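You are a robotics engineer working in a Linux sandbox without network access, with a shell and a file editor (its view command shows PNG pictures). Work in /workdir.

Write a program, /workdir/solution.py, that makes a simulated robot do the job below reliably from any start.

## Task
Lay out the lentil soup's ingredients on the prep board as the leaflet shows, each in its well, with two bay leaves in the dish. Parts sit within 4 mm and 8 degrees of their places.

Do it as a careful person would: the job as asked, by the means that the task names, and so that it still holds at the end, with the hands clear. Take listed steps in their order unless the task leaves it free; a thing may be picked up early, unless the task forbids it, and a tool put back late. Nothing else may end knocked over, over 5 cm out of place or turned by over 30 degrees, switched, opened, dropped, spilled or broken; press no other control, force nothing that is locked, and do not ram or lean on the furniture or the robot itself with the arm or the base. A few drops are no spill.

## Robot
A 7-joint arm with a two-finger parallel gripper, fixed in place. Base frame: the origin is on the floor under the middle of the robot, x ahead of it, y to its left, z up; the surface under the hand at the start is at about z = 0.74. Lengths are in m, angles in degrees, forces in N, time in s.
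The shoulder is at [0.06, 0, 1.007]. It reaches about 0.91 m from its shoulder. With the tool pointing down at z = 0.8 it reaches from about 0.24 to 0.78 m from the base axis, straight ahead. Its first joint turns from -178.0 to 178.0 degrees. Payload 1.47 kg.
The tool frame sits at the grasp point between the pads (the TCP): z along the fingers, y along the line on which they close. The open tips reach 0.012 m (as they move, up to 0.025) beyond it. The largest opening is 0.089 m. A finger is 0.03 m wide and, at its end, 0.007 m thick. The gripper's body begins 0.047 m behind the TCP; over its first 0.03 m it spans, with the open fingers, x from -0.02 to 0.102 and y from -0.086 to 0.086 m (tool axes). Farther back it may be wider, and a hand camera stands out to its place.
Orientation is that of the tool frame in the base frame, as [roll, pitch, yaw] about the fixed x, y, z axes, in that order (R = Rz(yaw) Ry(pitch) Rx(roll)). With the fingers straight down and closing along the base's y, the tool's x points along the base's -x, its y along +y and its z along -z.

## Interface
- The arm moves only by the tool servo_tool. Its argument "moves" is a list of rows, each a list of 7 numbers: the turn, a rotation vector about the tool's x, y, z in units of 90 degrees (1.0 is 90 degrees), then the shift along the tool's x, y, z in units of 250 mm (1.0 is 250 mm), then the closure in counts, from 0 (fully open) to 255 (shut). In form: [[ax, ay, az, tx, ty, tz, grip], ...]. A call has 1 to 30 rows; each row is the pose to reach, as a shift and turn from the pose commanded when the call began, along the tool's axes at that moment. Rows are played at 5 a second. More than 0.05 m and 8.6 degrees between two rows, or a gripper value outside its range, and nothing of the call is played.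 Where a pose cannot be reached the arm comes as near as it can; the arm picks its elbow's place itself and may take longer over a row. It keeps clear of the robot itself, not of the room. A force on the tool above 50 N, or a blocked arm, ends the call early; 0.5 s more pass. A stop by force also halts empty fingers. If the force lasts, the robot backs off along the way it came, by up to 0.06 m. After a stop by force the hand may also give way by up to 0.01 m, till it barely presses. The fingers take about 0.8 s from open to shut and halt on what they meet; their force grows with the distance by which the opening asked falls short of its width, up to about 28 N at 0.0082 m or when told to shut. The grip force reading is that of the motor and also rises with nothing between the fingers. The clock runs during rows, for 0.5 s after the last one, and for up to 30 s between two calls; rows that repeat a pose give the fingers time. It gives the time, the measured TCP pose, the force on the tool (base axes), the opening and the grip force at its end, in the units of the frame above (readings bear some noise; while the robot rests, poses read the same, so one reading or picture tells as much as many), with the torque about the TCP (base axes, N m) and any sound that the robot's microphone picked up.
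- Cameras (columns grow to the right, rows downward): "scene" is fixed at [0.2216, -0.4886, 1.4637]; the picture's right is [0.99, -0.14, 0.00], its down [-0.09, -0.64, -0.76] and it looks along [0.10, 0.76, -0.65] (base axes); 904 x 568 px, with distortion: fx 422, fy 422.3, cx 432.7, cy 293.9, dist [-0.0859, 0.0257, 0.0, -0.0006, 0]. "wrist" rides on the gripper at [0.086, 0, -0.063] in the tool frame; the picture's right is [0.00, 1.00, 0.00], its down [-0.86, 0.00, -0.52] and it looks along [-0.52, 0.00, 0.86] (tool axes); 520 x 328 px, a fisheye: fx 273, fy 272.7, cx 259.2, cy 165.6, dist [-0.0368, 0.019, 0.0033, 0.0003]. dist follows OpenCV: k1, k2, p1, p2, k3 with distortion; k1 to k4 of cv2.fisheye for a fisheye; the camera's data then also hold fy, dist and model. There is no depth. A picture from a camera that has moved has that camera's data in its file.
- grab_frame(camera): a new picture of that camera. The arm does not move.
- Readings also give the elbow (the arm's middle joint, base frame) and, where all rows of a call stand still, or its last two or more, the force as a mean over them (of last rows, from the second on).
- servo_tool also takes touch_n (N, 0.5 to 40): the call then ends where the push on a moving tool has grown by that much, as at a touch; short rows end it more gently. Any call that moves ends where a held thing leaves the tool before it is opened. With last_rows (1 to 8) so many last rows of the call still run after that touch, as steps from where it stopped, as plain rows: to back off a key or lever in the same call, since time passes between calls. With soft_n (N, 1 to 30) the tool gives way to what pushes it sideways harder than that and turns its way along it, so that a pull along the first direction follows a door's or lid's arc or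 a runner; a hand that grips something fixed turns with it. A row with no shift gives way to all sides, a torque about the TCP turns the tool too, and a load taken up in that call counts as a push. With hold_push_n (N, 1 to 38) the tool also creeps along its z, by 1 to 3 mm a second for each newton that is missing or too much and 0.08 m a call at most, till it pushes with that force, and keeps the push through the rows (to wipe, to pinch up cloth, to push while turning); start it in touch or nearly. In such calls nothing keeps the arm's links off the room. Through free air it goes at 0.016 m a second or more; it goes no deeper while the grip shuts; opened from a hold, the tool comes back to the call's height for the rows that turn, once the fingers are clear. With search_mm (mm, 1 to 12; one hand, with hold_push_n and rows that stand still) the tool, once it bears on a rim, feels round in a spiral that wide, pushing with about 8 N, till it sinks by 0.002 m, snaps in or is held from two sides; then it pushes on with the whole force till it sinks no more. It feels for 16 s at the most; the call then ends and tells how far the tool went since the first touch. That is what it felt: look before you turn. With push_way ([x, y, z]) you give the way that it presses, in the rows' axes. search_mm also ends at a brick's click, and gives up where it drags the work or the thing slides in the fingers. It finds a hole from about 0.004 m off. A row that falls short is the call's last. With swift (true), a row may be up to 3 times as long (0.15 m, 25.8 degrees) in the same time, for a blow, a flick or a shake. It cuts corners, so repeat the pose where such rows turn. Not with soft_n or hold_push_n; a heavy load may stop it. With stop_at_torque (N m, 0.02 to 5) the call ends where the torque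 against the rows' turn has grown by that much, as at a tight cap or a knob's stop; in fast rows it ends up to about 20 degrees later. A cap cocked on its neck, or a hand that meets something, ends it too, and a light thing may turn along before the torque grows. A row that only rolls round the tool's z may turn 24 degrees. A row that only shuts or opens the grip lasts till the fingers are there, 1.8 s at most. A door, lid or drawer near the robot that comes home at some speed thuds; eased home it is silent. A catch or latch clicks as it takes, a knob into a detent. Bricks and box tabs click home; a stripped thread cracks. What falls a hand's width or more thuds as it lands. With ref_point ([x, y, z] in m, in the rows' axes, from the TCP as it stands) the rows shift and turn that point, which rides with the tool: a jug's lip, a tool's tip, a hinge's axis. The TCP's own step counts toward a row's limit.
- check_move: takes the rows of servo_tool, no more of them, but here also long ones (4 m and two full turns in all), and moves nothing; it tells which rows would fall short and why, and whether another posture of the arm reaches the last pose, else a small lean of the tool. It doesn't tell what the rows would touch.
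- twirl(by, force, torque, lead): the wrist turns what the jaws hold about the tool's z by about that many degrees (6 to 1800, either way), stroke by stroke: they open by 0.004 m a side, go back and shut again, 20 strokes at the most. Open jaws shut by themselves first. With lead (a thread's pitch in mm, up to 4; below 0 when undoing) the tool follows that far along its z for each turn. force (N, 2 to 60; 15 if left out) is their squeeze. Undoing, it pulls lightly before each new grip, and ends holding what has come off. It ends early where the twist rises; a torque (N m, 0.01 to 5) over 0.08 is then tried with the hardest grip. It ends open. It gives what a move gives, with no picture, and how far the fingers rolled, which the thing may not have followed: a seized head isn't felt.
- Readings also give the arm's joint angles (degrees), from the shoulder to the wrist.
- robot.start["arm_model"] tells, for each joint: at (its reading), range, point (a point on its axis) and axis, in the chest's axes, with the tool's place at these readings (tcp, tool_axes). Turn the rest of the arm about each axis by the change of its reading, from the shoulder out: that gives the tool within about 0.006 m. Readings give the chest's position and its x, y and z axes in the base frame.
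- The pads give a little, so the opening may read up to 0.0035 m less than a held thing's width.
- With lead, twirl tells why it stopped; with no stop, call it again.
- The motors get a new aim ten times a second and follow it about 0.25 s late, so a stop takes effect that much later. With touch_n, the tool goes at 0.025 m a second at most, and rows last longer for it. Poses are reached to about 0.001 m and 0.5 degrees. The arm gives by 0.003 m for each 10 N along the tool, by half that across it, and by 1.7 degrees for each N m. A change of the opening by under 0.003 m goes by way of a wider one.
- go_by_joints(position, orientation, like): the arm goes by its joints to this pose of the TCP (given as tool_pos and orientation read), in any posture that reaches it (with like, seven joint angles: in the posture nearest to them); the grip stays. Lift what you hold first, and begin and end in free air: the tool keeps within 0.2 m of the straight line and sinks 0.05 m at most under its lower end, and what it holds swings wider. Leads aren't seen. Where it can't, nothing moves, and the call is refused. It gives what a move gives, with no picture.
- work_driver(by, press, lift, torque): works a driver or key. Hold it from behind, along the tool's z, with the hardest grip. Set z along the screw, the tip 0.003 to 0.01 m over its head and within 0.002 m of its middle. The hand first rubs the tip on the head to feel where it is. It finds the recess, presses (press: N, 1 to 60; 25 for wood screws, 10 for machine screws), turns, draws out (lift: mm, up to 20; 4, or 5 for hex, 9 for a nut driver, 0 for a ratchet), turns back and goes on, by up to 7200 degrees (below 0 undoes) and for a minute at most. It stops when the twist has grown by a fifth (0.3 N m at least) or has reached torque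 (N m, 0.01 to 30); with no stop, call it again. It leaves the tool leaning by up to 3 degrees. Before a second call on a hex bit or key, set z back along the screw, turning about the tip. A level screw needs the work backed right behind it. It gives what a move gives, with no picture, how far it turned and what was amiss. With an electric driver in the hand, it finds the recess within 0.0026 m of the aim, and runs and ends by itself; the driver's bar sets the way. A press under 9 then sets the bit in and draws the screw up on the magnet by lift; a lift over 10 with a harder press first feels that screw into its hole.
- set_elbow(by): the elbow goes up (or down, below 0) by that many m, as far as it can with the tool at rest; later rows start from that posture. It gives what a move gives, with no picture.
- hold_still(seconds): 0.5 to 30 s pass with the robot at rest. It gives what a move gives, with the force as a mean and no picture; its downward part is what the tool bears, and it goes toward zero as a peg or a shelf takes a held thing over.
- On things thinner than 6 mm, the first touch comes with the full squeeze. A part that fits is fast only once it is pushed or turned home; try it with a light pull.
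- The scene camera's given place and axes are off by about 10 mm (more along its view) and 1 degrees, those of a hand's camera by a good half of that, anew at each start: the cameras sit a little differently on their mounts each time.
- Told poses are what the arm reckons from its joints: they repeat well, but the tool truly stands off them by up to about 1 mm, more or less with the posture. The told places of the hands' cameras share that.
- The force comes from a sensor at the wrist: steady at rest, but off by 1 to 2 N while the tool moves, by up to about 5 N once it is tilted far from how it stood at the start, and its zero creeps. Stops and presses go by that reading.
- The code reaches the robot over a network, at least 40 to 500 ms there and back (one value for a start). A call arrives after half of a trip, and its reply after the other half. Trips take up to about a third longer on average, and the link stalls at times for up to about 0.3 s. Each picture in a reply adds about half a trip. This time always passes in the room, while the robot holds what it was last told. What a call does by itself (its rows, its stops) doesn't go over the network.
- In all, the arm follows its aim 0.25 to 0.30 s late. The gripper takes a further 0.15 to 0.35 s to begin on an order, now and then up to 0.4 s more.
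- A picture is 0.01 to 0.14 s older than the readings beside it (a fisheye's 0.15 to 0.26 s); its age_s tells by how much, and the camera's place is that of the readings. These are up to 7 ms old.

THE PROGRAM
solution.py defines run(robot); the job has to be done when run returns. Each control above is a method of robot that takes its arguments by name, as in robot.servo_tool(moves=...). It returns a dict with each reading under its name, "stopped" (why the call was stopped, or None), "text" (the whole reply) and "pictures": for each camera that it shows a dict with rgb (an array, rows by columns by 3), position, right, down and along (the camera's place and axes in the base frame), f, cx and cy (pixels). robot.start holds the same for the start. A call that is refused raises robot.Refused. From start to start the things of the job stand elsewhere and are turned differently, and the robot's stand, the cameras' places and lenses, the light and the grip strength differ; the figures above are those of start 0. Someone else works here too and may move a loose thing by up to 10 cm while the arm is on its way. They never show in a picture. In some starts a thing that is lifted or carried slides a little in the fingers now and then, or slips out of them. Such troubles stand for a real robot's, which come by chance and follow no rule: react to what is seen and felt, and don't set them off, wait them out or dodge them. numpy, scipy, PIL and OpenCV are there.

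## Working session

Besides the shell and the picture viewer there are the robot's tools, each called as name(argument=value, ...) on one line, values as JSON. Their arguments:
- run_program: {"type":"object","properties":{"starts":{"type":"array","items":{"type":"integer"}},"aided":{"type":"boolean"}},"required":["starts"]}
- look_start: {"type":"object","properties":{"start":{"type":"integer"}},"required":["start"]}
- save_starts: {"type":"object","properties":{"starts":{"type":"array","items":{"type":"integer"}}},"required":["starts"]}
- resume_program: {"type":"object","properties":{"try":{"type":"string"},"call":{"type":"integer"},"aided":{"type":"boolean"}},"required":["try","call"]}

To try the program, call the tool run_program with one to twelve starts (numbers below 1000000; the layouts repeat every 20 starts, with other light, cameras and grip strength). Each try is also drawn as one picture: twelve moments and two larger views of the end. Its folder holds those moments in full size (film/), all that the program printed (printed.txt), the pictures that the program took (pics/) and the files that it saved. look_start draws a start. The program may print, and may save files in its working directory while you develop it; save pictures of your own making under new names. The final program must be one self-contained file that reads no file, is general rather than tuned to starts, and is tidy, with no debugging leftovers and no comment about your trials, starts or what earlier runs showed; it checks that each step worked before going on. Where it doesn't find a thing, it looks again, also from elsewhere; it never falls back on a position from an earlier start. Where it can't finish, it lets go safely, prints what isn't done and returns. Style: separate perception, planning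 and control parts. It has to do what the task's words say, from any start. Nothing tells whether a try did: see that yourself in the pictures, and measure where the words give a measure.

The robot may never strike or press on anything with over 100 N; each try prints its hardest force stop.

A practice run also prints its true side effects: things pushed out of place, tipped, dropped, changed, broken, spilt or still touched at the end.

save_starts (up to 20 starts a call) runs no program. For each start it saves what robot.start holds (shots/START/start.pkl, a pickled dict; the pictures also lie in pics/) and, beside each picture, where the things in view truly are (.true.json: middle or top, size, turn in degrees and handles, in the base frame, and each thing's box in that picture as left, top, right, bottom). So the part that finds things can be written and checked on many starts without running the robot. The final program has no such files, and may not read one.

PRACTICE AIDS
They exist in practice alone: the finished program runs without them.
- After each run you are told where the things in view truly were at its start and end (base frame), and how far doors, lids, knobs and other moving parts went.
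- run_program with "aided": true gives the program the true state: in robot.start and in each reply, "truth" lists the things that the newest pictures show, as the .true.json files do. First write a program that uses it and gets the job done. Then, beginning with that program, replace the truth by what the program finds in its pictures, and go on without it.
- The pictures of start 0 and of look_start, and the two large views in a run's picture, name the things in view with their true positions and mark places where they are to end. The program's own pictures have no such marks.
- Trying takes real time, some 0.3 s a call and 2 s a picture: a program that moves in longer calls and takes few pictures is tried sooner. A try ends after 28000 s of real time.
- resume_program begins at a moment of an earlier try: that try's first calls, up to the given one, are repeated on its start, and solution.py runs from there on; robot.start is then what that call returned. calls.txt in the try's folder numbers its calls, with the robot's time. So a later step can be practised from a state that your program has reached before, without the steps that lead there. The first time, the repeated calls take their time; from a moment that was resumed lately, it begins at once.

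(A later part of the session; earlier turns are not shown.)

```bash
cd /workdir/dev; cat p2_scene.py
```

```text
# =============================================================================
# Perception: the scene, as far as it is known.
# =============================================================================

class Thing:
    """A thing of the kit.  Its goal is in the board's frame, its place (None while unknown) in the base frame."""

    def __init__(self, name):
        self.name, self.kind = name, name.split()[-1]
        self.shape, self.goal, self.place, self.roll = SHAPES[self.kind], None, None, 0.0
        if name in WELLS:
            self.goal = pose([*WELLS[name][:2], -WELL_DEPTH - self.shape.low[2]] + EY * TO_WALL * (name == "sausage"))
        elif name in LEAF_PLACES:
            self.goal = pose(LEAF_PLACES[name])

    @property
    def middle(self):
        return self.place[:3, 3]

    @property
    def tilt(self):
        return angle_between(self.place[:3, 2], EZ)

    @property
    def in_rack(self):
        return self.kind == "leaf" and (self.place is None or self.tilt > 60)

    @property
    def is_round(self):
        """Whether it looks the same however it is turned about its axis."""
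        return self.kind in ("tomato", "dish")

    @property
    def is_turned(self):
        """Whether its outline does."""
        return self.is_round or bool(self.shape.label or self.shape.streaks)


class Terrain:
    """Heights on a grid in the board's frame: of the ground, and of the things and the leaflet on it."""

    PITCH, HALF = 0.002, np.array([0.62, 0.42])
    GRID = level_grid(np.zeros(3), HALF, PITCH)
    GROUND = ground_height(GRID).astype(np.float32)
    RIMS = cv2.dilate(GROUND, np.ones((3, 3)))
    LEAFLET = np.clip((GRID[..., 1] - 0.185) * np.tan(np.radians(60)) - 0.032, -1, 0.24).astype(np.float32)

    def __init__(self, board, things):
        self.into, self.tops, self.grown = inverse(board), self.LEAFLET.copy(), {}
        for thing in things:
            np.maximum.at(self.tops, *self.locate(apply(thing.place, thing.shape.cloud)))
        self.tops = cv2.morphologyEx(self.tops, cv2.MORPH_CLOSE, np.ones((3, 3)))
        self.surface = np.maximum(self.GROUND, self.tops)

    def locate(self, points):
        """The grid cells of points of the base frame, and their heights in the board's frame."""
        local = apply(self.into, points)
        cells = np.rint((np.clip(local[..., :2], -self.HALF, self.HALF) + self.HALF) / self.PITCH).astype(int)
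        return (cells[..., 1], cells[..., 0]), local[..., 2].astype(np.float32)

    def heights(self, margin, with_ground):
        """The heights of the things, or of all, grown sideways by a margin."""
        if (margin, with_ground) not in self.grown:
            disc = cv2.getStructuringElement(cv2.MORPH_ELLIPSE, (2 * round(margin / self.PITCH) + 1,) * 2)
            self.grown[margin, with_ground] = cv2.dilate(self.surface if with_ground else self.tops, disc)
        return self.grown[margin, with_ground]

    def headroom(self, points, margin=0.0, with_ground=True):
        """How high points are over whatever lies within a margin of them."""
        cells, height = self.locate(points)
        return height - self.heights(margin, with_ground)[cells]

    def free_ground(self, near, radius):
        """Points of the ground round a point that have nothing on them."""
        points = (self.GRID + EZ * self.GROUND[..., None])[::3, ::3][(self.tops < self.GROUND)[::3, ::3]]
        points = apply(inverse(self.into), points)
        return points[np.linalg.norm(points[:, :2] - near[:2], axis=1) < radius]

    def clear_of_ground(self, points):
        cells, height = self.locate(points)
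        return height - self.RIMS[cells]

    def hidden(self, points, eye):
        """Which points can't be seen from the eye."""
        steps = np.array([3, 6, 10, 15, 22, 31, 43, 58, 76])[:, None] * MM
        return self.headroom(points[..., None, :] + unit(eye - points)[..., None, :] * steps).min(-1) < -MM


SURE, LIKELY, FAINT = 0.45, 0.28, 0.08  # qualities of a fit
# How far a thing may be off its expected pose, along and about x, y and z.
AT_REST = np.array([0.005, 0.005, 0.0005, 0.5, 0.5, 10])
TUMBLED = np.array([0.005, 0.005, 0.005, 8, 8, 8])
LYING = np.array([0.005, 0.005, 0.001, 1, 1, 10])
ROLLED = np.array([0.003, 0.003, 0.003, 20, 0.5, 3])
IN_HAND = np.array([0.001, 0.0007, 0.004, 0.05, 0.05, 0.05])
IN_SLOT = np.array([0.0007, 0.0007, 0.0005, 0.5, 1, 0.5])
NUDGED = np.array([0.001, 0.001, 0.0003, 0.05, 0.05, 0.2])
ANY_TURNS = Rotation.random(12000, random_state=0).as_matrix()
# The turns about x, from the usual posture, in which things also come to rest.
TUMBLES = {"jar": [90], "coriander": [90], "cumin": [90], "oregano": [90], "squash": [102]}


class Scene:
    """The board and the things, kept up to date from the hand camera's pictures."""

    def __init__(self):
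        self.camera, self.board = Camera(), None
        self.parts = [Thing(name) for name in (*WELLS, *LEAF_PLACES)]
        self.rack, self.dish, self.leaves = Thing("rack"), self.parts[len(WELLS) - 1], self.parts[len(WELLS):]
        self.things = [Thing("paprika"), self.rack] + self.parts

    def terrain(self, *without):
        return Terrain(self.board, [thing for thing in self.things if thing not in without and thing.place is not None])

    def in_dish(self, thing):
        return (thing.kind == "leaf" and not thing.in_rack and self.dish.place is not None
                and np.linalg.norm((thing.middle - self.dish.middle)[:2]) < 0.035)

    def spot_board(self, view, guess):
        """Looks for the board near a guess, in a picture from above."""
        score, board = board_candidates(view, guess[:3, 3], 0.36, 0.004, 1)[0]
        self.camera.error[:] = 0
        self.board, support = fit_board([view], board, (0.003, 0.003, 1e-4, 0.01, 0.01, 3), (12, 8, 5, 3), True)
        beside = level_grid(-EZ * BOARD_THICKNESS, (0.22, 0.16), 0.004).reshape(-1, 3)
        pixels = view.project(apply(self.board, beside[box_distance(beside, BOARD_HALF) > 0.015]))
        if score < 0.45 or support.mean() < 0.5:
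            return False
        self.camera.grey = np.median(sample(view.rgb, pixels)[sample(view.usable, pixels) > 0.99], axis=0)
        return True

    def calibrate(self, views):
        """Fits the board and the camera's error to pictures from several sides."""
        for reaches in ((14, 10, 6, 3), (3, 2, 2)):
            self.board, support = fit_board(views, self.board, (0.01, 0.01, 0.005, 0.05, 0.05, 3), reaches, True)
        return support.mean() > 0.5

    def track_board(self, view):
        """Where a picture shows that the board has been pushed, moves it and the things on it along."""
        _, stayed = fit_board([view], self.board, NUDGED, (3, 2))
        board, moved = fit_board([view], self.board, (0.01, 0.01, 1e-5, 0.001, 0.001, 2), (16, 10, 6, 3, 2))
        if moved.sum() > max(60, 0.4 * len(moved)) and moved.mean() > stayed.mean() + 0.15:
            self.move_board(board)

    def move_board(self, board):
        for thing in self.things:
            if thing.place is not None and box_distance(apply(inverse(self.board), thing.middle), BOARD_HALF) < 0:
                thing.place = board @ inverse(self.board) @ thing.place
        self.board = board

    def board_in(self, views):
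        """The board's pose as these pictures show it, which is free of the arm's small errors there."""
        return fit_board(views, self.board, NUDGED, (4, 2))[0]

    def fit_at_rest(self, thing, views, place, hidden):
        """The fit of a thing that rests as at this pose, and near it."""
        spread = AT_REST * (1, 1, 1, 1, 1, 0.001 if thing.is_turned and place[2, 2] > 0.9 else 1)
        seeds = scatter(place[None], (0.004, 0.004, 0, 0, 0, 0), 60, np.random.default_rng(0))
        starts = place, search_pose(thing.shape, views, seeds, (0.002, 0.002, 0, 0, 0, 0), hidden)
        return best_fit(fit_shape(thing.shape, views, start, spread, hidden) for start in starts)

    def follow(self, thing, view):
        """Fits a thing that rests near its last place; tells whether it is there."""
        fit = self.fit_at_rest(thing, [view], thing.place, self.terrain(thing).hidden)
        if fit.quality > LIKELY:
            self.adopt(thing, fit.place, [view], 9)
        return fit.quality > LIKELY

    def postures(self, thing):
        """For each way in which a thing rests, its rotations at the yaws that look different."""
        return [self.board[:3, :3] @ turn(np.outer([0] if thing.is_turned and not tumble else range(0, 360, 15), EZ))
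                @ turn(EX * tumble) for tumble in (0, *TUMBLES.get(thing.kind, ()))]

    def search(self, thing, views):
        """Fits of a thing on the free ground that these pictures show, the best first."""
        terrain, fits = self.terrain(thing), []
        for view, rotations in itertools.product(views, self.postures(thing)):
            cells = terrain.free_ground(view.eye, 0.24)
            if thing is self.rack:  # it has the board's colour
                cells = cells[box_distance(apply(terrain.into, cells), BOARD_HALF) > 0.02]
            for seeds in rough_poses(thing.shape, view, cells, rotations, 3):
                place = search_pose(thing.shape, [view], seeds, (0.004, 0.004, 0, 0, 0, 10 * (len(rotations) > 1)))
                if terrain.headroom(place[:3, 3], with_ground=False) > 0:
                    place, quality = self.fit_at_rest(thing, [view], place, terrain.hidden)
                    alone = 1 - paint_scores(thing.shape, place[None], [view])[1][0] ** 2
                    whole = min(1.25 * share_seen(thing.shape, place, view, terrain.hidden), 1)
                    fits.append(Fit(place, quality * alone * whole))
        return sorted(fits, key=lambda fit: -fit.quality)

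    def is_taken(self, thing, place):
        """Whether a thing's twin is known to be at this pose."""
        return any(other.place is not None and gap(other.place, place)[0] < 0.008
                   for other in self.parts if other.kind == thing.kind and other is not thing)

    def slots(self):
        """The poses of leaves that stand upright in the rack's slots."""
        rack = self.rack.place @ pose(yaw=180 * (self.rack.place[:3, 0] @ self.board[:3, 0] < 0))
        return [rack @ pose(slot, turn(EY * -90) @ turn(EZ * SLOT_TWIST)) for slot in RACK_SLOTS]

    def search_rack(self, leaf, views):
        """Looks for a leaf that stands or leans in a free slot of the rack; tells whether it is found."""
        hidden, axes = self.terrain(leaf).hidden, self.board[:3, :3]
        for slot in self.slots():
            if not self.is_taken(leaf, slot):
                starts = [slot @ pose([-0.020, 0, 0], turn(EY * lean)) @ pose([0.020, 0, 0]) for lean in SLOT_LEANS]
                fit = best_fit(fit_shape(leaf.shape, views, start, IN_SLOT, hidden, axes) for start in starts)
                if fit.quality > LIKELY:
                    leaf.place = fit.place
                    return True
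        return False

    def fit_freely(self, thing, views, hidden):
        """The fit of a thing near its last place that may have turned over, or lean on something."""
        shape, random, starts = thing.shape, np.random.default_rng(0), [thing.place]
        for rotations in self.postures(thing):
            seeds = np.array([pose(thing.middle, rotation) for rotation in rotations])
            seeds = scatter(seeds, TUMBLED * 1.5, 1000 // len(seeds), random)
            starts.append(search_pose(shape, views, seeds, TUMBLED, hidden))
        if not shape.dots:
            fits = [fit_shape(shape, views, start, TUMBLED, hidden) for start in starts]
            for reaches in ((9, 6, 4, 3, 2), (6, 4, 3, 2), (3, 2, 2)):
                fits.append(fit_shape(shape, views, best_fit(fits).place, TUMBLED, hidden, reaches=reaches))
            return best_fit(fits)
        starts += [self.settled(thing, shifted(start, side)) for start in starts for side in ring(6) * 0.005]
        place = best_fit(fit_shape(shape, views, start, SHIFTED, hidden) for start in starts).place
        starts = [pose(place[:3, 3], thing.place[:3, :3]), place]
        starts += rough_turns(shape, place, views, ANY_TURNS, hidden, 10)
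        rated = [fit_by_dots(shape, views, start, hidden) for start in starts]
        return max(rated, key=lambda item: item[0].quality * (1 + 3 * item[1]) + 0.03 * (item is rated[0]))[0]

    def settled(self, thing, place):
        """The nearest pose at which a thing rests on level ground."""
        up = place[2, :3]
        ups = [turn(EX * tumble)[2] for tumble in (0, *TUMBLES.get(thing.kind, ()))]
        if thing.is_turned:
            ups = ups @ turn(EZ * (90 - bearing(up)))
        rotation = place[:3, :3] @ turn_between(max(ups, key=up.dot), up)
        ground = self.board[2, 3] + ground_height(apply(inverse(self.board), place[None, :3, 3]))[0]
        return pose([*place[:2, 3], ground - np.min(thing.shape.spots @ rotation[2])], rotation)

    def examine(self, thing, views, needed=LIKELY):
        """Fits a thing near its last place, however it lies, to pictures from two sides; tells whether it is there."""
        if self.in_dish(thing):
            return self.examine_dish(thing, views)
        hidden = self.terrain(thing).hidden
        fit = self.fit_freely(thing, views, hidden)
        if thing.kind == "leaf":
            fit = self.fit_either_way(thing, views, fit.place, hidden)
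        resting = self.settled(thing, fit.place)
        if thing.kind != "potato":
            starts = [start for start in (thing.place, resting)
                      if not thing.shape.dots or angle_between(start[2, :3], fit.place[2, :3]) < 15]
            foot, ground = (apply(place, thing.shape.spots)[:, 2].min() for place in (fit.place, resting))
            fit = best_fit([Fit(fit.place, 0 if foot < ground - 0.004 else fit.quality / 1.15)]
                           + [self.fit_at_rest(thing, views, start, hidden) for start in starts])
        if fit.quality <= needed or self.is_taken(thing, fit.place):
            return False
        thing.place = turn_to_marks(thing.shape, fit.place, views)
        return True

    def fit_either_way(self, leaf, views, place, hidden):
        """The fit of a leaf near a pose, as that is or end for end."""
        starts = [place @ pose([shift, 0, 0], yaw=yaw) for shift in (-0.003, 0, 0.003) for yaw in (0, 180)]
        return best_fit(fit_shape(leaf.shape, views, start, LYING, hidden, reaches=(4, 3, 2, 2)) for start in starts)

    def examine_dish(self, leaf, views):
        """Fits the leaves in the dish, which may touch or overlap; tells whether this one is among them."""
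        leaves = [other for other in self.leaves if other is not leaf and self.in_dish(other)] + [leaf]
        behind, floor = self.terrain(*leaves).hidden, pose(self.dish.middle - EZ * DISH_FLOOR, self.board[:3, :3])
        places, fits = rough_flats(leaf.shape, floor, views, behind, len(leaves)), []
        for place in places:
            others = [other for other in places if other is not place]
            fits.append(self.fit_either_way(leaf, views, place, lambda points, eye: behind(points, eye) | np.any(
                [covers(leaf.shape, other, points, MM) for other in others], axis=0)))
        places = [fit.place for fit in fits if fit.quality > LIKELY]
        places.sort(key=lambda place: -place[:3, 3] @ self.board[:3, 1])
        for other, place in zip(self.leaves if len(places) > 1 else leaves, places):
            other.place = place
        return len(places) == len(leaves)

    def adopt(self, thing, place, views, reach):
        """Takes a pose as the thing's place, turned about the vertical to the thing's marks."""
        if thing.kind == "potato":
            rotations = turn(np.outer(np.arange(-reach, reach + 0.1, 0.5), EZ)) @ place[:3, :3]
            place = rate_turns(thing.shape, place, views, rotations, self.terrain(thing).hidden)[0][0]
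        thing.place = turn_to_marks(thing.shape, place, views)

    def measure_roll(self, thing, views):
        """Notes if the sausage has rolled, from the bend of its upper outline in low pictures from both sides."""
        def lower_half(points, _):
            return points[..., 2] < thing.middle[2] + 0.004

        place, axes = thing.place, thing.place[:3, :3]
        for _ in range(2):
            place = fit_shape(thing.shape, views, place, ROLLED, lower_half, axes, (3, 2)).place
        roll = turn_vector(self.board[:3, :3].T @ place[:3, :3])[0]
        thing.place = self.settled(thing, place)
        thing.roll = np.clip(roll, -11, 11) if abs(roll) > 7 else 0.0

    def gone(self, view, near):
        """The things near a given one that this picture should show and doesn't."""
        things = []
        for thing in self.things:
            if thing.place is not None and thing.kind != "leaf" and 0 < gap(thing.place, near.place)[0] < 0.2:
                hidden = self.terrain(thing).hidden
                if (share_seen(thing.shape, thing.place, view, hidden) > 0.7
                        and paint_scores(thing.shape, thing.place[None], [view], hidden=hidden)[0] < 0.2):
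                    things.append(thing)
        return things

    def in_hand(self, thing, view, tool, grip):
        """The fit of a thing between the fingers, in the tool's frame; it may have slid down from this grip."""
        hidden, axes = self.terrain(thing).hidden, turn(EZ * (bearing(tool[:3, 1]) - 90))
        fits = [fit_shape(thing.shape, [view], shifted(tool @ grip, -EZ * slide), IN_HAND, hidden, axes, (4, 3, 2))
                for slide in (0, 0.004, 0.008, 0.012)]
        place, quality = max(fits, key=lambda fit: fit.quality + 0.02 * (fit is fits[0]))
        place[:2, 3] = (place[:2, 3] + (tool @ grip)[:2, 3]) / 2
        return Fit(inverse(tool) @ place, quality)

    def misfit(self, thing, board):
        """How far a thing is from its goal: distance, turn about the vertical, and tilt."""
        off = inverse(board @ thing.goal) @ thing.place
        yaw = 0 if thing.is_round else abs(turn_vector(off[:3, :3])[2])
        return np.array([np.linalg.norm(off[:3, 3]), yaw, angle_between(off[:3, 2], EZ)])
```

```bash
cd /workdir/runs/030_start78; ls . pics | head -80; cut -c1-220 log.txt | tail -130
```

```text
.:
calls.txt
film
film.png
log.pkl
log.txt
pics
printed.txt
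solution.py

pics:
000_scene.json
000_scene.png
000_wrist.json
000_wrist.png
001_scene.json
001_scene.png
005_wrist.json
005_wrist.png
008_wrist.json
008_wrist.png
010_wrist.json
010_wrist.png
013_wrist.json
013_wrist.png
016_wrist.json
016_wrist.png
019_wrist.json
019_wrist.png
021_wrist.json
021_wrist.png
024_wrist.json
024_wrist.png
028_wrist.json
028_wrist.png
033_wrist.json
033_wrist.png
043_wrist.json
043_wrist.png
045_wrist.json
045_wrist.png
048_wrist.json
048_wrist.png
051_wrist.json
051_wrist.png
065_wrist.json
065_wrist.png
068_wrist.json
068_wrist.png
070_wrist.json
070_wrist.png
074_wrist.json
074_wrist.png
087_wrist.json
087_wrist.png
089_wrist.json
089_wrist.png
092_wrist.json
092_wrist.png
096_wrist.json
096_wrist.png
104_wrist.json
104_wrist.png
106_wrist.json
106_wrist.png
109_wrist.json
109_wrist.png
115_wrist.json
115_wrist.png
123_wrist.json
123_wrist.png
125_wrist.json
125_wrist.png
128_wrist.json
128_wrist.png
130_wrist.json
130_wrist.png
133_wrist.json
133_wrist.png
135_wrist.json
  67.0     plan lean 16/16 roll -34/-63 tip 45.6 spare 0.042 target (-135.0 82.0 31.0 y0 t0) open 56/76
  72.2     follow #7 jar 0.80 (255.0 109.7 21.7 y-0 t0) TRUE(254.7 109.5 23.1 y0 t0)
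  72.2     plan lean 16/16 roll -34/-63 tip 45.6 spare 0.043 target (-135.0 82.0 31.0 y0 t0) open 56/76
  78.3     feel short 0.6 F [-0.3, -0.2, 0.0] w 0.076
  78.3     inhand #8 q0.67 [-0.3 -0.2  0.1] [-0.  0. -0.] (255.1 109.7 21.9 y-0 t0) TRUE(254.7 109.5 23.1 y0 t0)
  80.9     grip 0.0 -> 54.5 27.6 N
  99.8     inhand #9 q0.70 [-0.   0.  -0.1] [-0.  0. -0.] (-135.0 81.3 57.8 y0 t0) TRUE(-135.5 80.8 57.4 y0 t0)
 106.5     feel short 1.9 F [-0.6, -0.1, -1.8] w 0.0545
 107.8     grip 64.5 -> 64.8 0.0 N
 118.2     examine #11 jar [0.73, 0.7, 0.71] (-134.8 81.9 30.3 y0 t0) TRUE(-134.8 81.5 31.4 y0 t0)
 118.2     sits True [0.7 0.4 0.3]
 118.2   done
 118.2 == tomato
 118.2     plan lean 0/0 roll -28/-4 tip 13.0 spare 0.216 target (-62.0 0.0 9.5 y0 t0) open 52/72
 124.6     follow #12 tomato 0.83 (-294.8 4.7 1.7 y0 t0) TRUE(-295.3 4.2 2.5 y0 t0)
 124.6     plan lean 0/0 roll -28/-4 tip 13.0 spare 0.216 target (-62.0 0.0 9.5 y0 t0) open 52/72
 130.2     feel short 0.3 F [0.2, 0.0, -0.2] w 0.072
 130.2     inhand #13 q0.68 [ 0.2  0.  -0.6] [ 0. -0.  0.] (-294.5 5.0 2.4 y0 t0) TRUE(-295.3 4.2 2.5 y0 t0)
 132.8     grip 47.2 -> 48.8 6.0 N
 140.4 DROP tomato (-178.4 1.9 34.2 y-0 t0)
 141.8     grip 54.8 -> 54.5 0.1 N
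 144.3     grip 47.2 -> 48.0 1.0 N
 144.3 TROUBLE in set_down dropped on purpose
 146.0     grip 72.0 -> 72.0 0.1 N
 156.4     examine #15 tomato [0.64] (-221.3 -7.7 3.8 y-85 t116) TRUE(-221.7 -8.4 4.4 y-142 t107)
 156.4     sits False [159.6   0.  116.2]
 156.4     plan lean 40/36 roll 80/114 tip 19.6 spare 0.168 target (-62.0 0.0 14.0 y-107 t40) open 52/72
 163.2     follow #16 tomato 0.58 (-222.2 -7.7 4.5 y-83 t116) TRUE(-221.7 -8.4 4.4 y-142 t107)
 163.2     plan lean 40/36 roll 81/116 tip 19.6 spare 0.172 target (-62.0 0.0 14.0 y-105 t40) open 52/72
 169.7     feel short 0.2 F [-1.0, -0.2, -0.8] w 0.072
 169.7     inhand #17 q0.40 [ 0.5 -0.   0.9] [ 0. -0.  0.] (-221.8 -7.7 3.5 y-83 t116) TRUE(-221.7 -8.4 4.4 y-142 t107)
 171.5     grip 47.2 -> 48.8 4.4 N
 181.9 DROP tomato (-73.8 -7.6 38.4 y-104 t46)
 183.3     grip 54.8 -> 54.5 0.0 N
 186.1     grip 47.2 -> 47.5 0.0 N
 186.1 TROUBLE in set_down dropped on purpose
 187.5     grip 72.0 -> 72.5 0.0 N
 198.3     examine #19 tomato [0.78, 0.77, 0.78] (-58.8 -0.4 9.1 y-111 t0) TRUE(-59.1 -1.2 10.3 y-7 t0)
 198.3     sits False [3.3 0.  0. ]
 198.3     plan lean 0/0 roll 5/116 tip 13.4 spare 0.222 target (-62.0 0.0 9.5 y0 t0) open 52/72
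 203.7     follow #20 tomato 0.75 (-58.5 -0.4 9.6 y-111 t0) TRUE(-59.1 -1.2 10.3 y-7 t0)
 203.7     plan lean 0/0 roll 5/116 tip 13.0 spare 0.222 target (-62.0 0.0 9.5 y0 t0) open 52/72
 209.4     feel short 0.1 F [0.0, -0.3, 0.0] w 0.0725
 210.7     inhand #21 q0.72 [ 0.2  0.1 -0.3] [ 0. -0. -0.] (-58.4 -0.3 10.0 y-111 t0) TRUE(-59.1 -1.2 10.3 y-7 t0)
 212.9     grip 47.2 -> 46.7 22.4 N
 214.0     stop: stopped in row 2: the held thing left the tool; the commanded pose is  None {} F [-0.8, -0.3, 2.5]
 214.0 TROUBLE in carry stopped in row 2: the held thing left the tool; the commanded pose is now the measured one
 215.6     grip 72.0 -> 72.5 0.1 N
 225.4     examine #23 tomato [0.53, 0.56, 0.54] (-58.7 -1.1 8.2 y-111 t0) TRUE(-59.1 -1.2 10.3 y-7 t0)
 225.4     sits False [3.8 0.  0.1]
 225.4     plan lean 0/0 roll 105/-114 tip 14.4 spare 0.223 target (-62.0 0.0 9.5 y30 t0) open 52/72
 231.5     follow #24 tomato 0.64 (-57.7 -1.0 6.9 y-111 t0) TRUE(-59.1 -1.2 10.3 y-7 t0)
 231.5     plan lean 0/0 roll 105/-114 tip 15.6 spare 0.222 target (-62.0 0.0 9.5 y30 t0) open 52/72
 238.4     feel short 0.9 F [0.0, -0.1, 0.1] w 0.0725
 241.3     inhand #25 q0.59 [-0.1  0.1 -1. ] [-0.  0.  0.] (-58.0 -0.9 8.3 y-111 t0) TRUE(-59.1 -1.2 10.3 y-7 t0)
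 243.3     grip 47.2 -> 46.7 24.2 N
 244.3     stop: stopped in row 2: the held thing left the tool; the commanded pose is  None {} F [0.2, -0.1, 0.5]
 244.3 TROUBLE in carry stopped in row 2: the held thing left the tool; the commanded pose is now the measured one
 245.2     grip 72.0 -> 71.5 0.0 N
 255.1     examine #27 tomato [0.36, 0.34, 0.34] (-57.7 -2.5 7.7 y-112 t0) TRUE(-59.1 -1.2 10.3 y-7 t0)
 255.1     sits False [5.3 0.  0.1]
 255.1     plan lean 0/0 roll 5/116 tip 14.9 spare 0.224 target (-62.0 0.0 9.5 y0 t0) open 52/72
 260.8     follow #28 tomato 0.62 (-59.0 -3.7 5.0 y-112 t0) TRUE(-59.1 -1.2 10.3 y-7 t0)
 260.8     plan lean 0/0 roll 2/113 tip 17.5 spare 0.225 target (-62.0 0.0 9.5 y0 t0) open 52/72
 269.2     follow #29 tomato 0.74 (-59.5 -4.4 3.7 y-112 t0) TRUE(-59.1 -1.2 10.3 y-7 t0)
 269.2     NO PLAN
 269.2 TROUBLE in approach there is no way to hold it
 291.6     examine #31 tomato [0.56, 0.54, 0.48] (-59.4 -3.9 3.3 y-112 t0) TRUE(-59.1 -1.2 10.3 y-7 t0)
 291.6     sits False [7.8 0.  0.1]
 291.6     NO PLAN
 291.6 TROUBLE in approach there is no way to hold it
 291.6   FAILED there is no way to hold it
 291.6 == onion
 291.6     plan lean 8/8 roll -44/-41 tip 15.1 spare 0.120 target (-135.0 0.0 9.5 y0 t0) open 50/70
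 314.5     follow #32 onion 0.88 (-389.9 99.6 1.5 y20 t0) TRUE(-390.1 98.9 2.1 y20 t0)
 314.5     plan lean 8/8 roll -46/-41 tip 15.1 spare 0.120 target (-135.0 0.0 9.5 y0 t0) open 50/70
 319.9     feel short 0.8 F [0.2, -0.1, 0.0] w 0.0695
 321.3     inhand #33 q0.78 [ 0.1  0.2 -0.3] [0. 0. 0.] (-390.1 99.4 1.6 y20 t0) TRUE(-390.1 98.9 2.1 y20 t0)
 323.2     grip 46.2 -> 49.3 9.7 N
 337.2     inhand #34 q0.70 [-0.2 -0.   0.9] [-0.  0. -0.] (-135.4 0.1 34.8 y-0 t0) TRUE(-135.5 0.2 35.9 y0 t1)
 344.0     feel short 1.1 F [0.0, -0.3, -0.4] w 0.0493
 345.3     grip 59.3 -> 59.2 0.1 N
 356.2     examine #36 onion [0.87, 0.9, 0.9] (-135.0 0.8 9.0 y-0 t0) TRUE(-135.5 0.2 9.9 y0 t0)
 356.2     sits True [1.  0.  0.2]
 356.2   done
 356.2 == tomato
 366.3     examine #38 tomato [0.49] NO (-57.5 -3.2 3.0 y101 t68) TRUE(-59.1 -1.2 10.3 y-7 t0)
 366.3     search #38 tomato [0.45, 0.29, 0.19] (-58.2 -2.7 8.5 y-0 t0) TRUE(-59.1 -1.2 10.3 y-7 t0)
 377.1     examine #40 tomato [0.5] NO (-57.4 -3.0 6.0 y-144 t62) TRUE(-59.1 -1.2 10.3 y-7 t0)
 386.2     examine #42 tomato [0.4, 0.41, 0.39] NO (-58.5 -2.6 7.3 y0 t0) TRUE(-59.1 -1.2 10.3 y-7 t0)
 399.8     search #44 tomato [0.5, 0.0, 0.0] (-58.4 -1.4 9.2 y0 t0) TRUE(-59.1 -1.2 10.3 y-7 t0)
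 409.1     examine #46 tomato [0.5] NO (-57.4 -3.2 7.3 y-156 t46) TRUE(-59.1 -1.2 10.3 y-7 t0)
 415.8     search #47 tomato [0.54, 0.26] (-58.0 1.3 9.4 y-0 t0) TRUE(-59.1 -1.2 10.3 y-7 t0)
 419.4     SWING from [-104.9, 10.4, 130.4, 114.9, -8.0, 72.1, 9.2]
 424.3     swung [18.5, -6.5, 3.2, 115.1, 0.2, 71.4, 2.4]
 431.7     examine #49 tomato [0.54] NO (-62.8 0.5 -0.2 y128 t25) TRUE(-59.1 -1.2 10.3 y-7 t0)
 440.8     examine #51 tomato [0.49, 0.16, 0.44] NO (-59.8 -1.8 6.1 y-10 t2) TRUE(-59.1 -1.2 10.3 y-7 t0)
 453.1     search #53 tomato [0.52, 0.09, 0.07] (-58.9 -2.9 9.5 y-0 t0) TRUE(-59.1 -1.2 10.3 y-7 t0)
 458.0     SWING from [112.9, 35.2, -108.8, 113.0, 33.6, 81.5, -24.8]
 462.5     swung [23.3, -6.6, -1.4, 115.2, 0.1, 71.3, 2.5]
 469.7     examine #55 tomato [0.48] NO (-56.5 -3.9 5.8 y157 t58) TRUE(-59.1 -1.2 10.3 y-7 t0)
 481.0     examine #57 tomato [0.05, 0.05, 0.05] NO (-407.8 -37.1 1.7 y-6 t0) TRUE(-59.1 -1.2 10.3 y-7 t0)
 498.4     search #59 tomato [0.0, 0.0] (346.1 21.4 1.5 y-0 t0) TRUE(-59.1 -1.2 10.3 y-7 t0)
 498.4 TROUBLE in find it isn't found
 498.4     search #59 tomato []  
 511.5     search #61 tomato [0.43, 0.0, 0.0] (-74.5 0.6 21.6 y-0 t0) TRUE(-59.1 -1.2 10.3 y-7 t0)
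 520.6     examine #63 tomato [0.38, 0.19, 0.39] NO (-57.8 -2.7 7.4 y3 t0) TRUE(-59.1 -1.2 10.3 y-7 t0)
 528.0     search #64 tomato [0.6, 0.6, 0.47] (-56.5 -0.2 21.5 y0 t0) TRUE(-59.1 -1.2 10.3 y-7 t0)
 536.0     examine #66 tomato [0.51, 0.19, 0.48] (-59.6 -2.1 6.9 y-4 t0) TRUE(-59.1 -1.2 10.3 y-7 t0)
 536.0     sits False [4.2 0.  0.1]
 536.0     plan lean 0/0 roll -87/-84 tip 15.7 spare 0.224 target (-62.0 0.0 9.5 y0 t0) open 52/72
 541.3     follow #67 tomato 0.62 (-61.7 -0.0 4.6 y-4 t0) TRUE(-59.1 -1.2 10.3 y-7 t0)
 541.3     plan lean 0/0 roll -89/-85 tip 17.9 spare 0.222 target (-62.0 0.0 9.5 y0 t0) open 52/72
 547.0     follow #68 tomato 0.73 (-62.4 -0.1 3.2 y-4 t0) TRUE(-59.1 -1.2 10.3 y-7 t0)
 547.0     NO PLAN
 547.0 TROUBLE in approach there is no way to hold it
 547.0   FAILED there is no way to hold it
 560.7 END sausage link [-395.6  -70.8   -5.4] 86 0
 560.7 END squash quarter [-270.7  109.6    0.5] 8 0
 560.7 END baby potato [-326.3 -111.8    0.5] 70 5
 560.7 END baby potato [-245.7  -87.6    0.4] 105 5
 560.7 END pearl onion [-135.5    0.2   14.4] 0 0
 560.7 END salad tomato [-59.1  -1.2  10.3] -7 0
 560.7 END lentil jar [-134.8   81.5   31.4] 0 0
 560.7 END oregano tin [394.8  30.4  -1.1] 0 0
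 560.7 END cumin tin [244.9  14.7  -1. ] 0 0
 560.7 END coriander tin [344.5 114.5  -1. ] 0 0
 560.7 END herb dish [262.  -99.8  -6. ] 0 0
 560.7 END fresh bay leaf [ 369.5 -115.3   14.9] -6 77
 560.7 END fresh bay leaf [ 409.8 -115.9   14.8] -5 77
```

```bash
cd /workdir/runs/030_start78; cat printed.txt | tail -20; head -5 calls.txt | cut -c1-400; grep -n "" calls.txt | sed -n 60,135p | cut -c1-200
```

```text
1 0.1 s grab_frame
2 5.4 s go_by_joints
3 6.7 s servo_tool
4 7.0 s grab_frame
5 12.9 s servo_tool
60:60 173.5 s servo_tool
61:61 181.9 s servo_tool
62:62 183.3 s servo_tool
63:63 184.6 s hold_still
64:64 186.1 s servo_tool
65:65 187.5 s servo_tool
66:66 189.7 s servo_tool
67:67 191.0 s servo_tool
68:68 193.4 s servo_tool
69:69 193.6 s grab_frame
70:70 198.3 s servo_tool
71:71 198.6 s grab_frame
72:72 203.7 s servo_tool
73:73 204.0 s grab_frame
74:74 205.9 s servo_tool
75:75 209.4 s servo_tool
76:76 210.7 s servo_tool
77:77 211.0 s grab_frame
78:78 212.9 s servo_tool
79:79 214.0 s servo_tool
80:80 215.6 s servo_tool
81:81 217.8 s servo_tool
82:82 219.1 s servo_tool
83:83 220.6 s servo_tool
84:84 220.8 s grab_frame
85:85 225.4 s servo_tool
86:86 225.6 s grab_frame
87:87 231.5 s servo_tool
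88:88 231.7 s grab_frame
89:89 233.7 s servo_tool
90:90 235.0 s servo_tool
91:91 238.4 s servo_tool
92:92 239.8 s servo_tool
93:93 241.3 s servo_tool
94:94 241.5 s grab_frame
95:95 243.3 s servo_tool
96:96 244.3 s servo_tool
97:97 245.2 s servo_tool
98:98 247.6 s servo_tool
99:99 249.0 s servo_tool
100:100 250.5 s servo_tool
101:101 250.7 s grab_frame
102:102 255.1 s servo_tool
103:103 255.3 s grab_frame
104:104 260.8 s servo_tool
105:105 261.0 s grab_frame
106:106 269.2 s servo_tool
107:107 269.4 s grab_frame
108:108 287.0 s servo_tool
109:109 287.2 s grab_frame
110:110 291.6 s servo_tool
111:111 291.8 s grab_frame
112:112 314.5 s servo_tool
113:113 314.8 s grab_frame
114:114 316.7 s servo_tool
115:115 319.9 s servo_tool
116:116 321.3 s servo_tool
117:117 321.5 s grab_frame
118:118 323.2 s servo_tool
119:119 324.9 s servo_tool
120:120 337.2 s servo_tool
121:121 337.5 s grab_frame
122:122 339.0 s servo_tool
123:123 340.4 s servo_tool
124:124 344.0 s servo_tool
125:125 345.3 s servo_tool
126:126 347.7 s servo_tool
127:127 349.1 s servo_tool
128:128 351.2 s servo_tool
129:129 351.5 s grab_frame
130:130 356.2 s servo_tool
131:131 356.4 s grab_frame
132:132 361.5 s servo_tool
133:133 361.7 s grab_frame
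134:134 366.3 s servo_tool
135:135 366.5 s grab_frame
```

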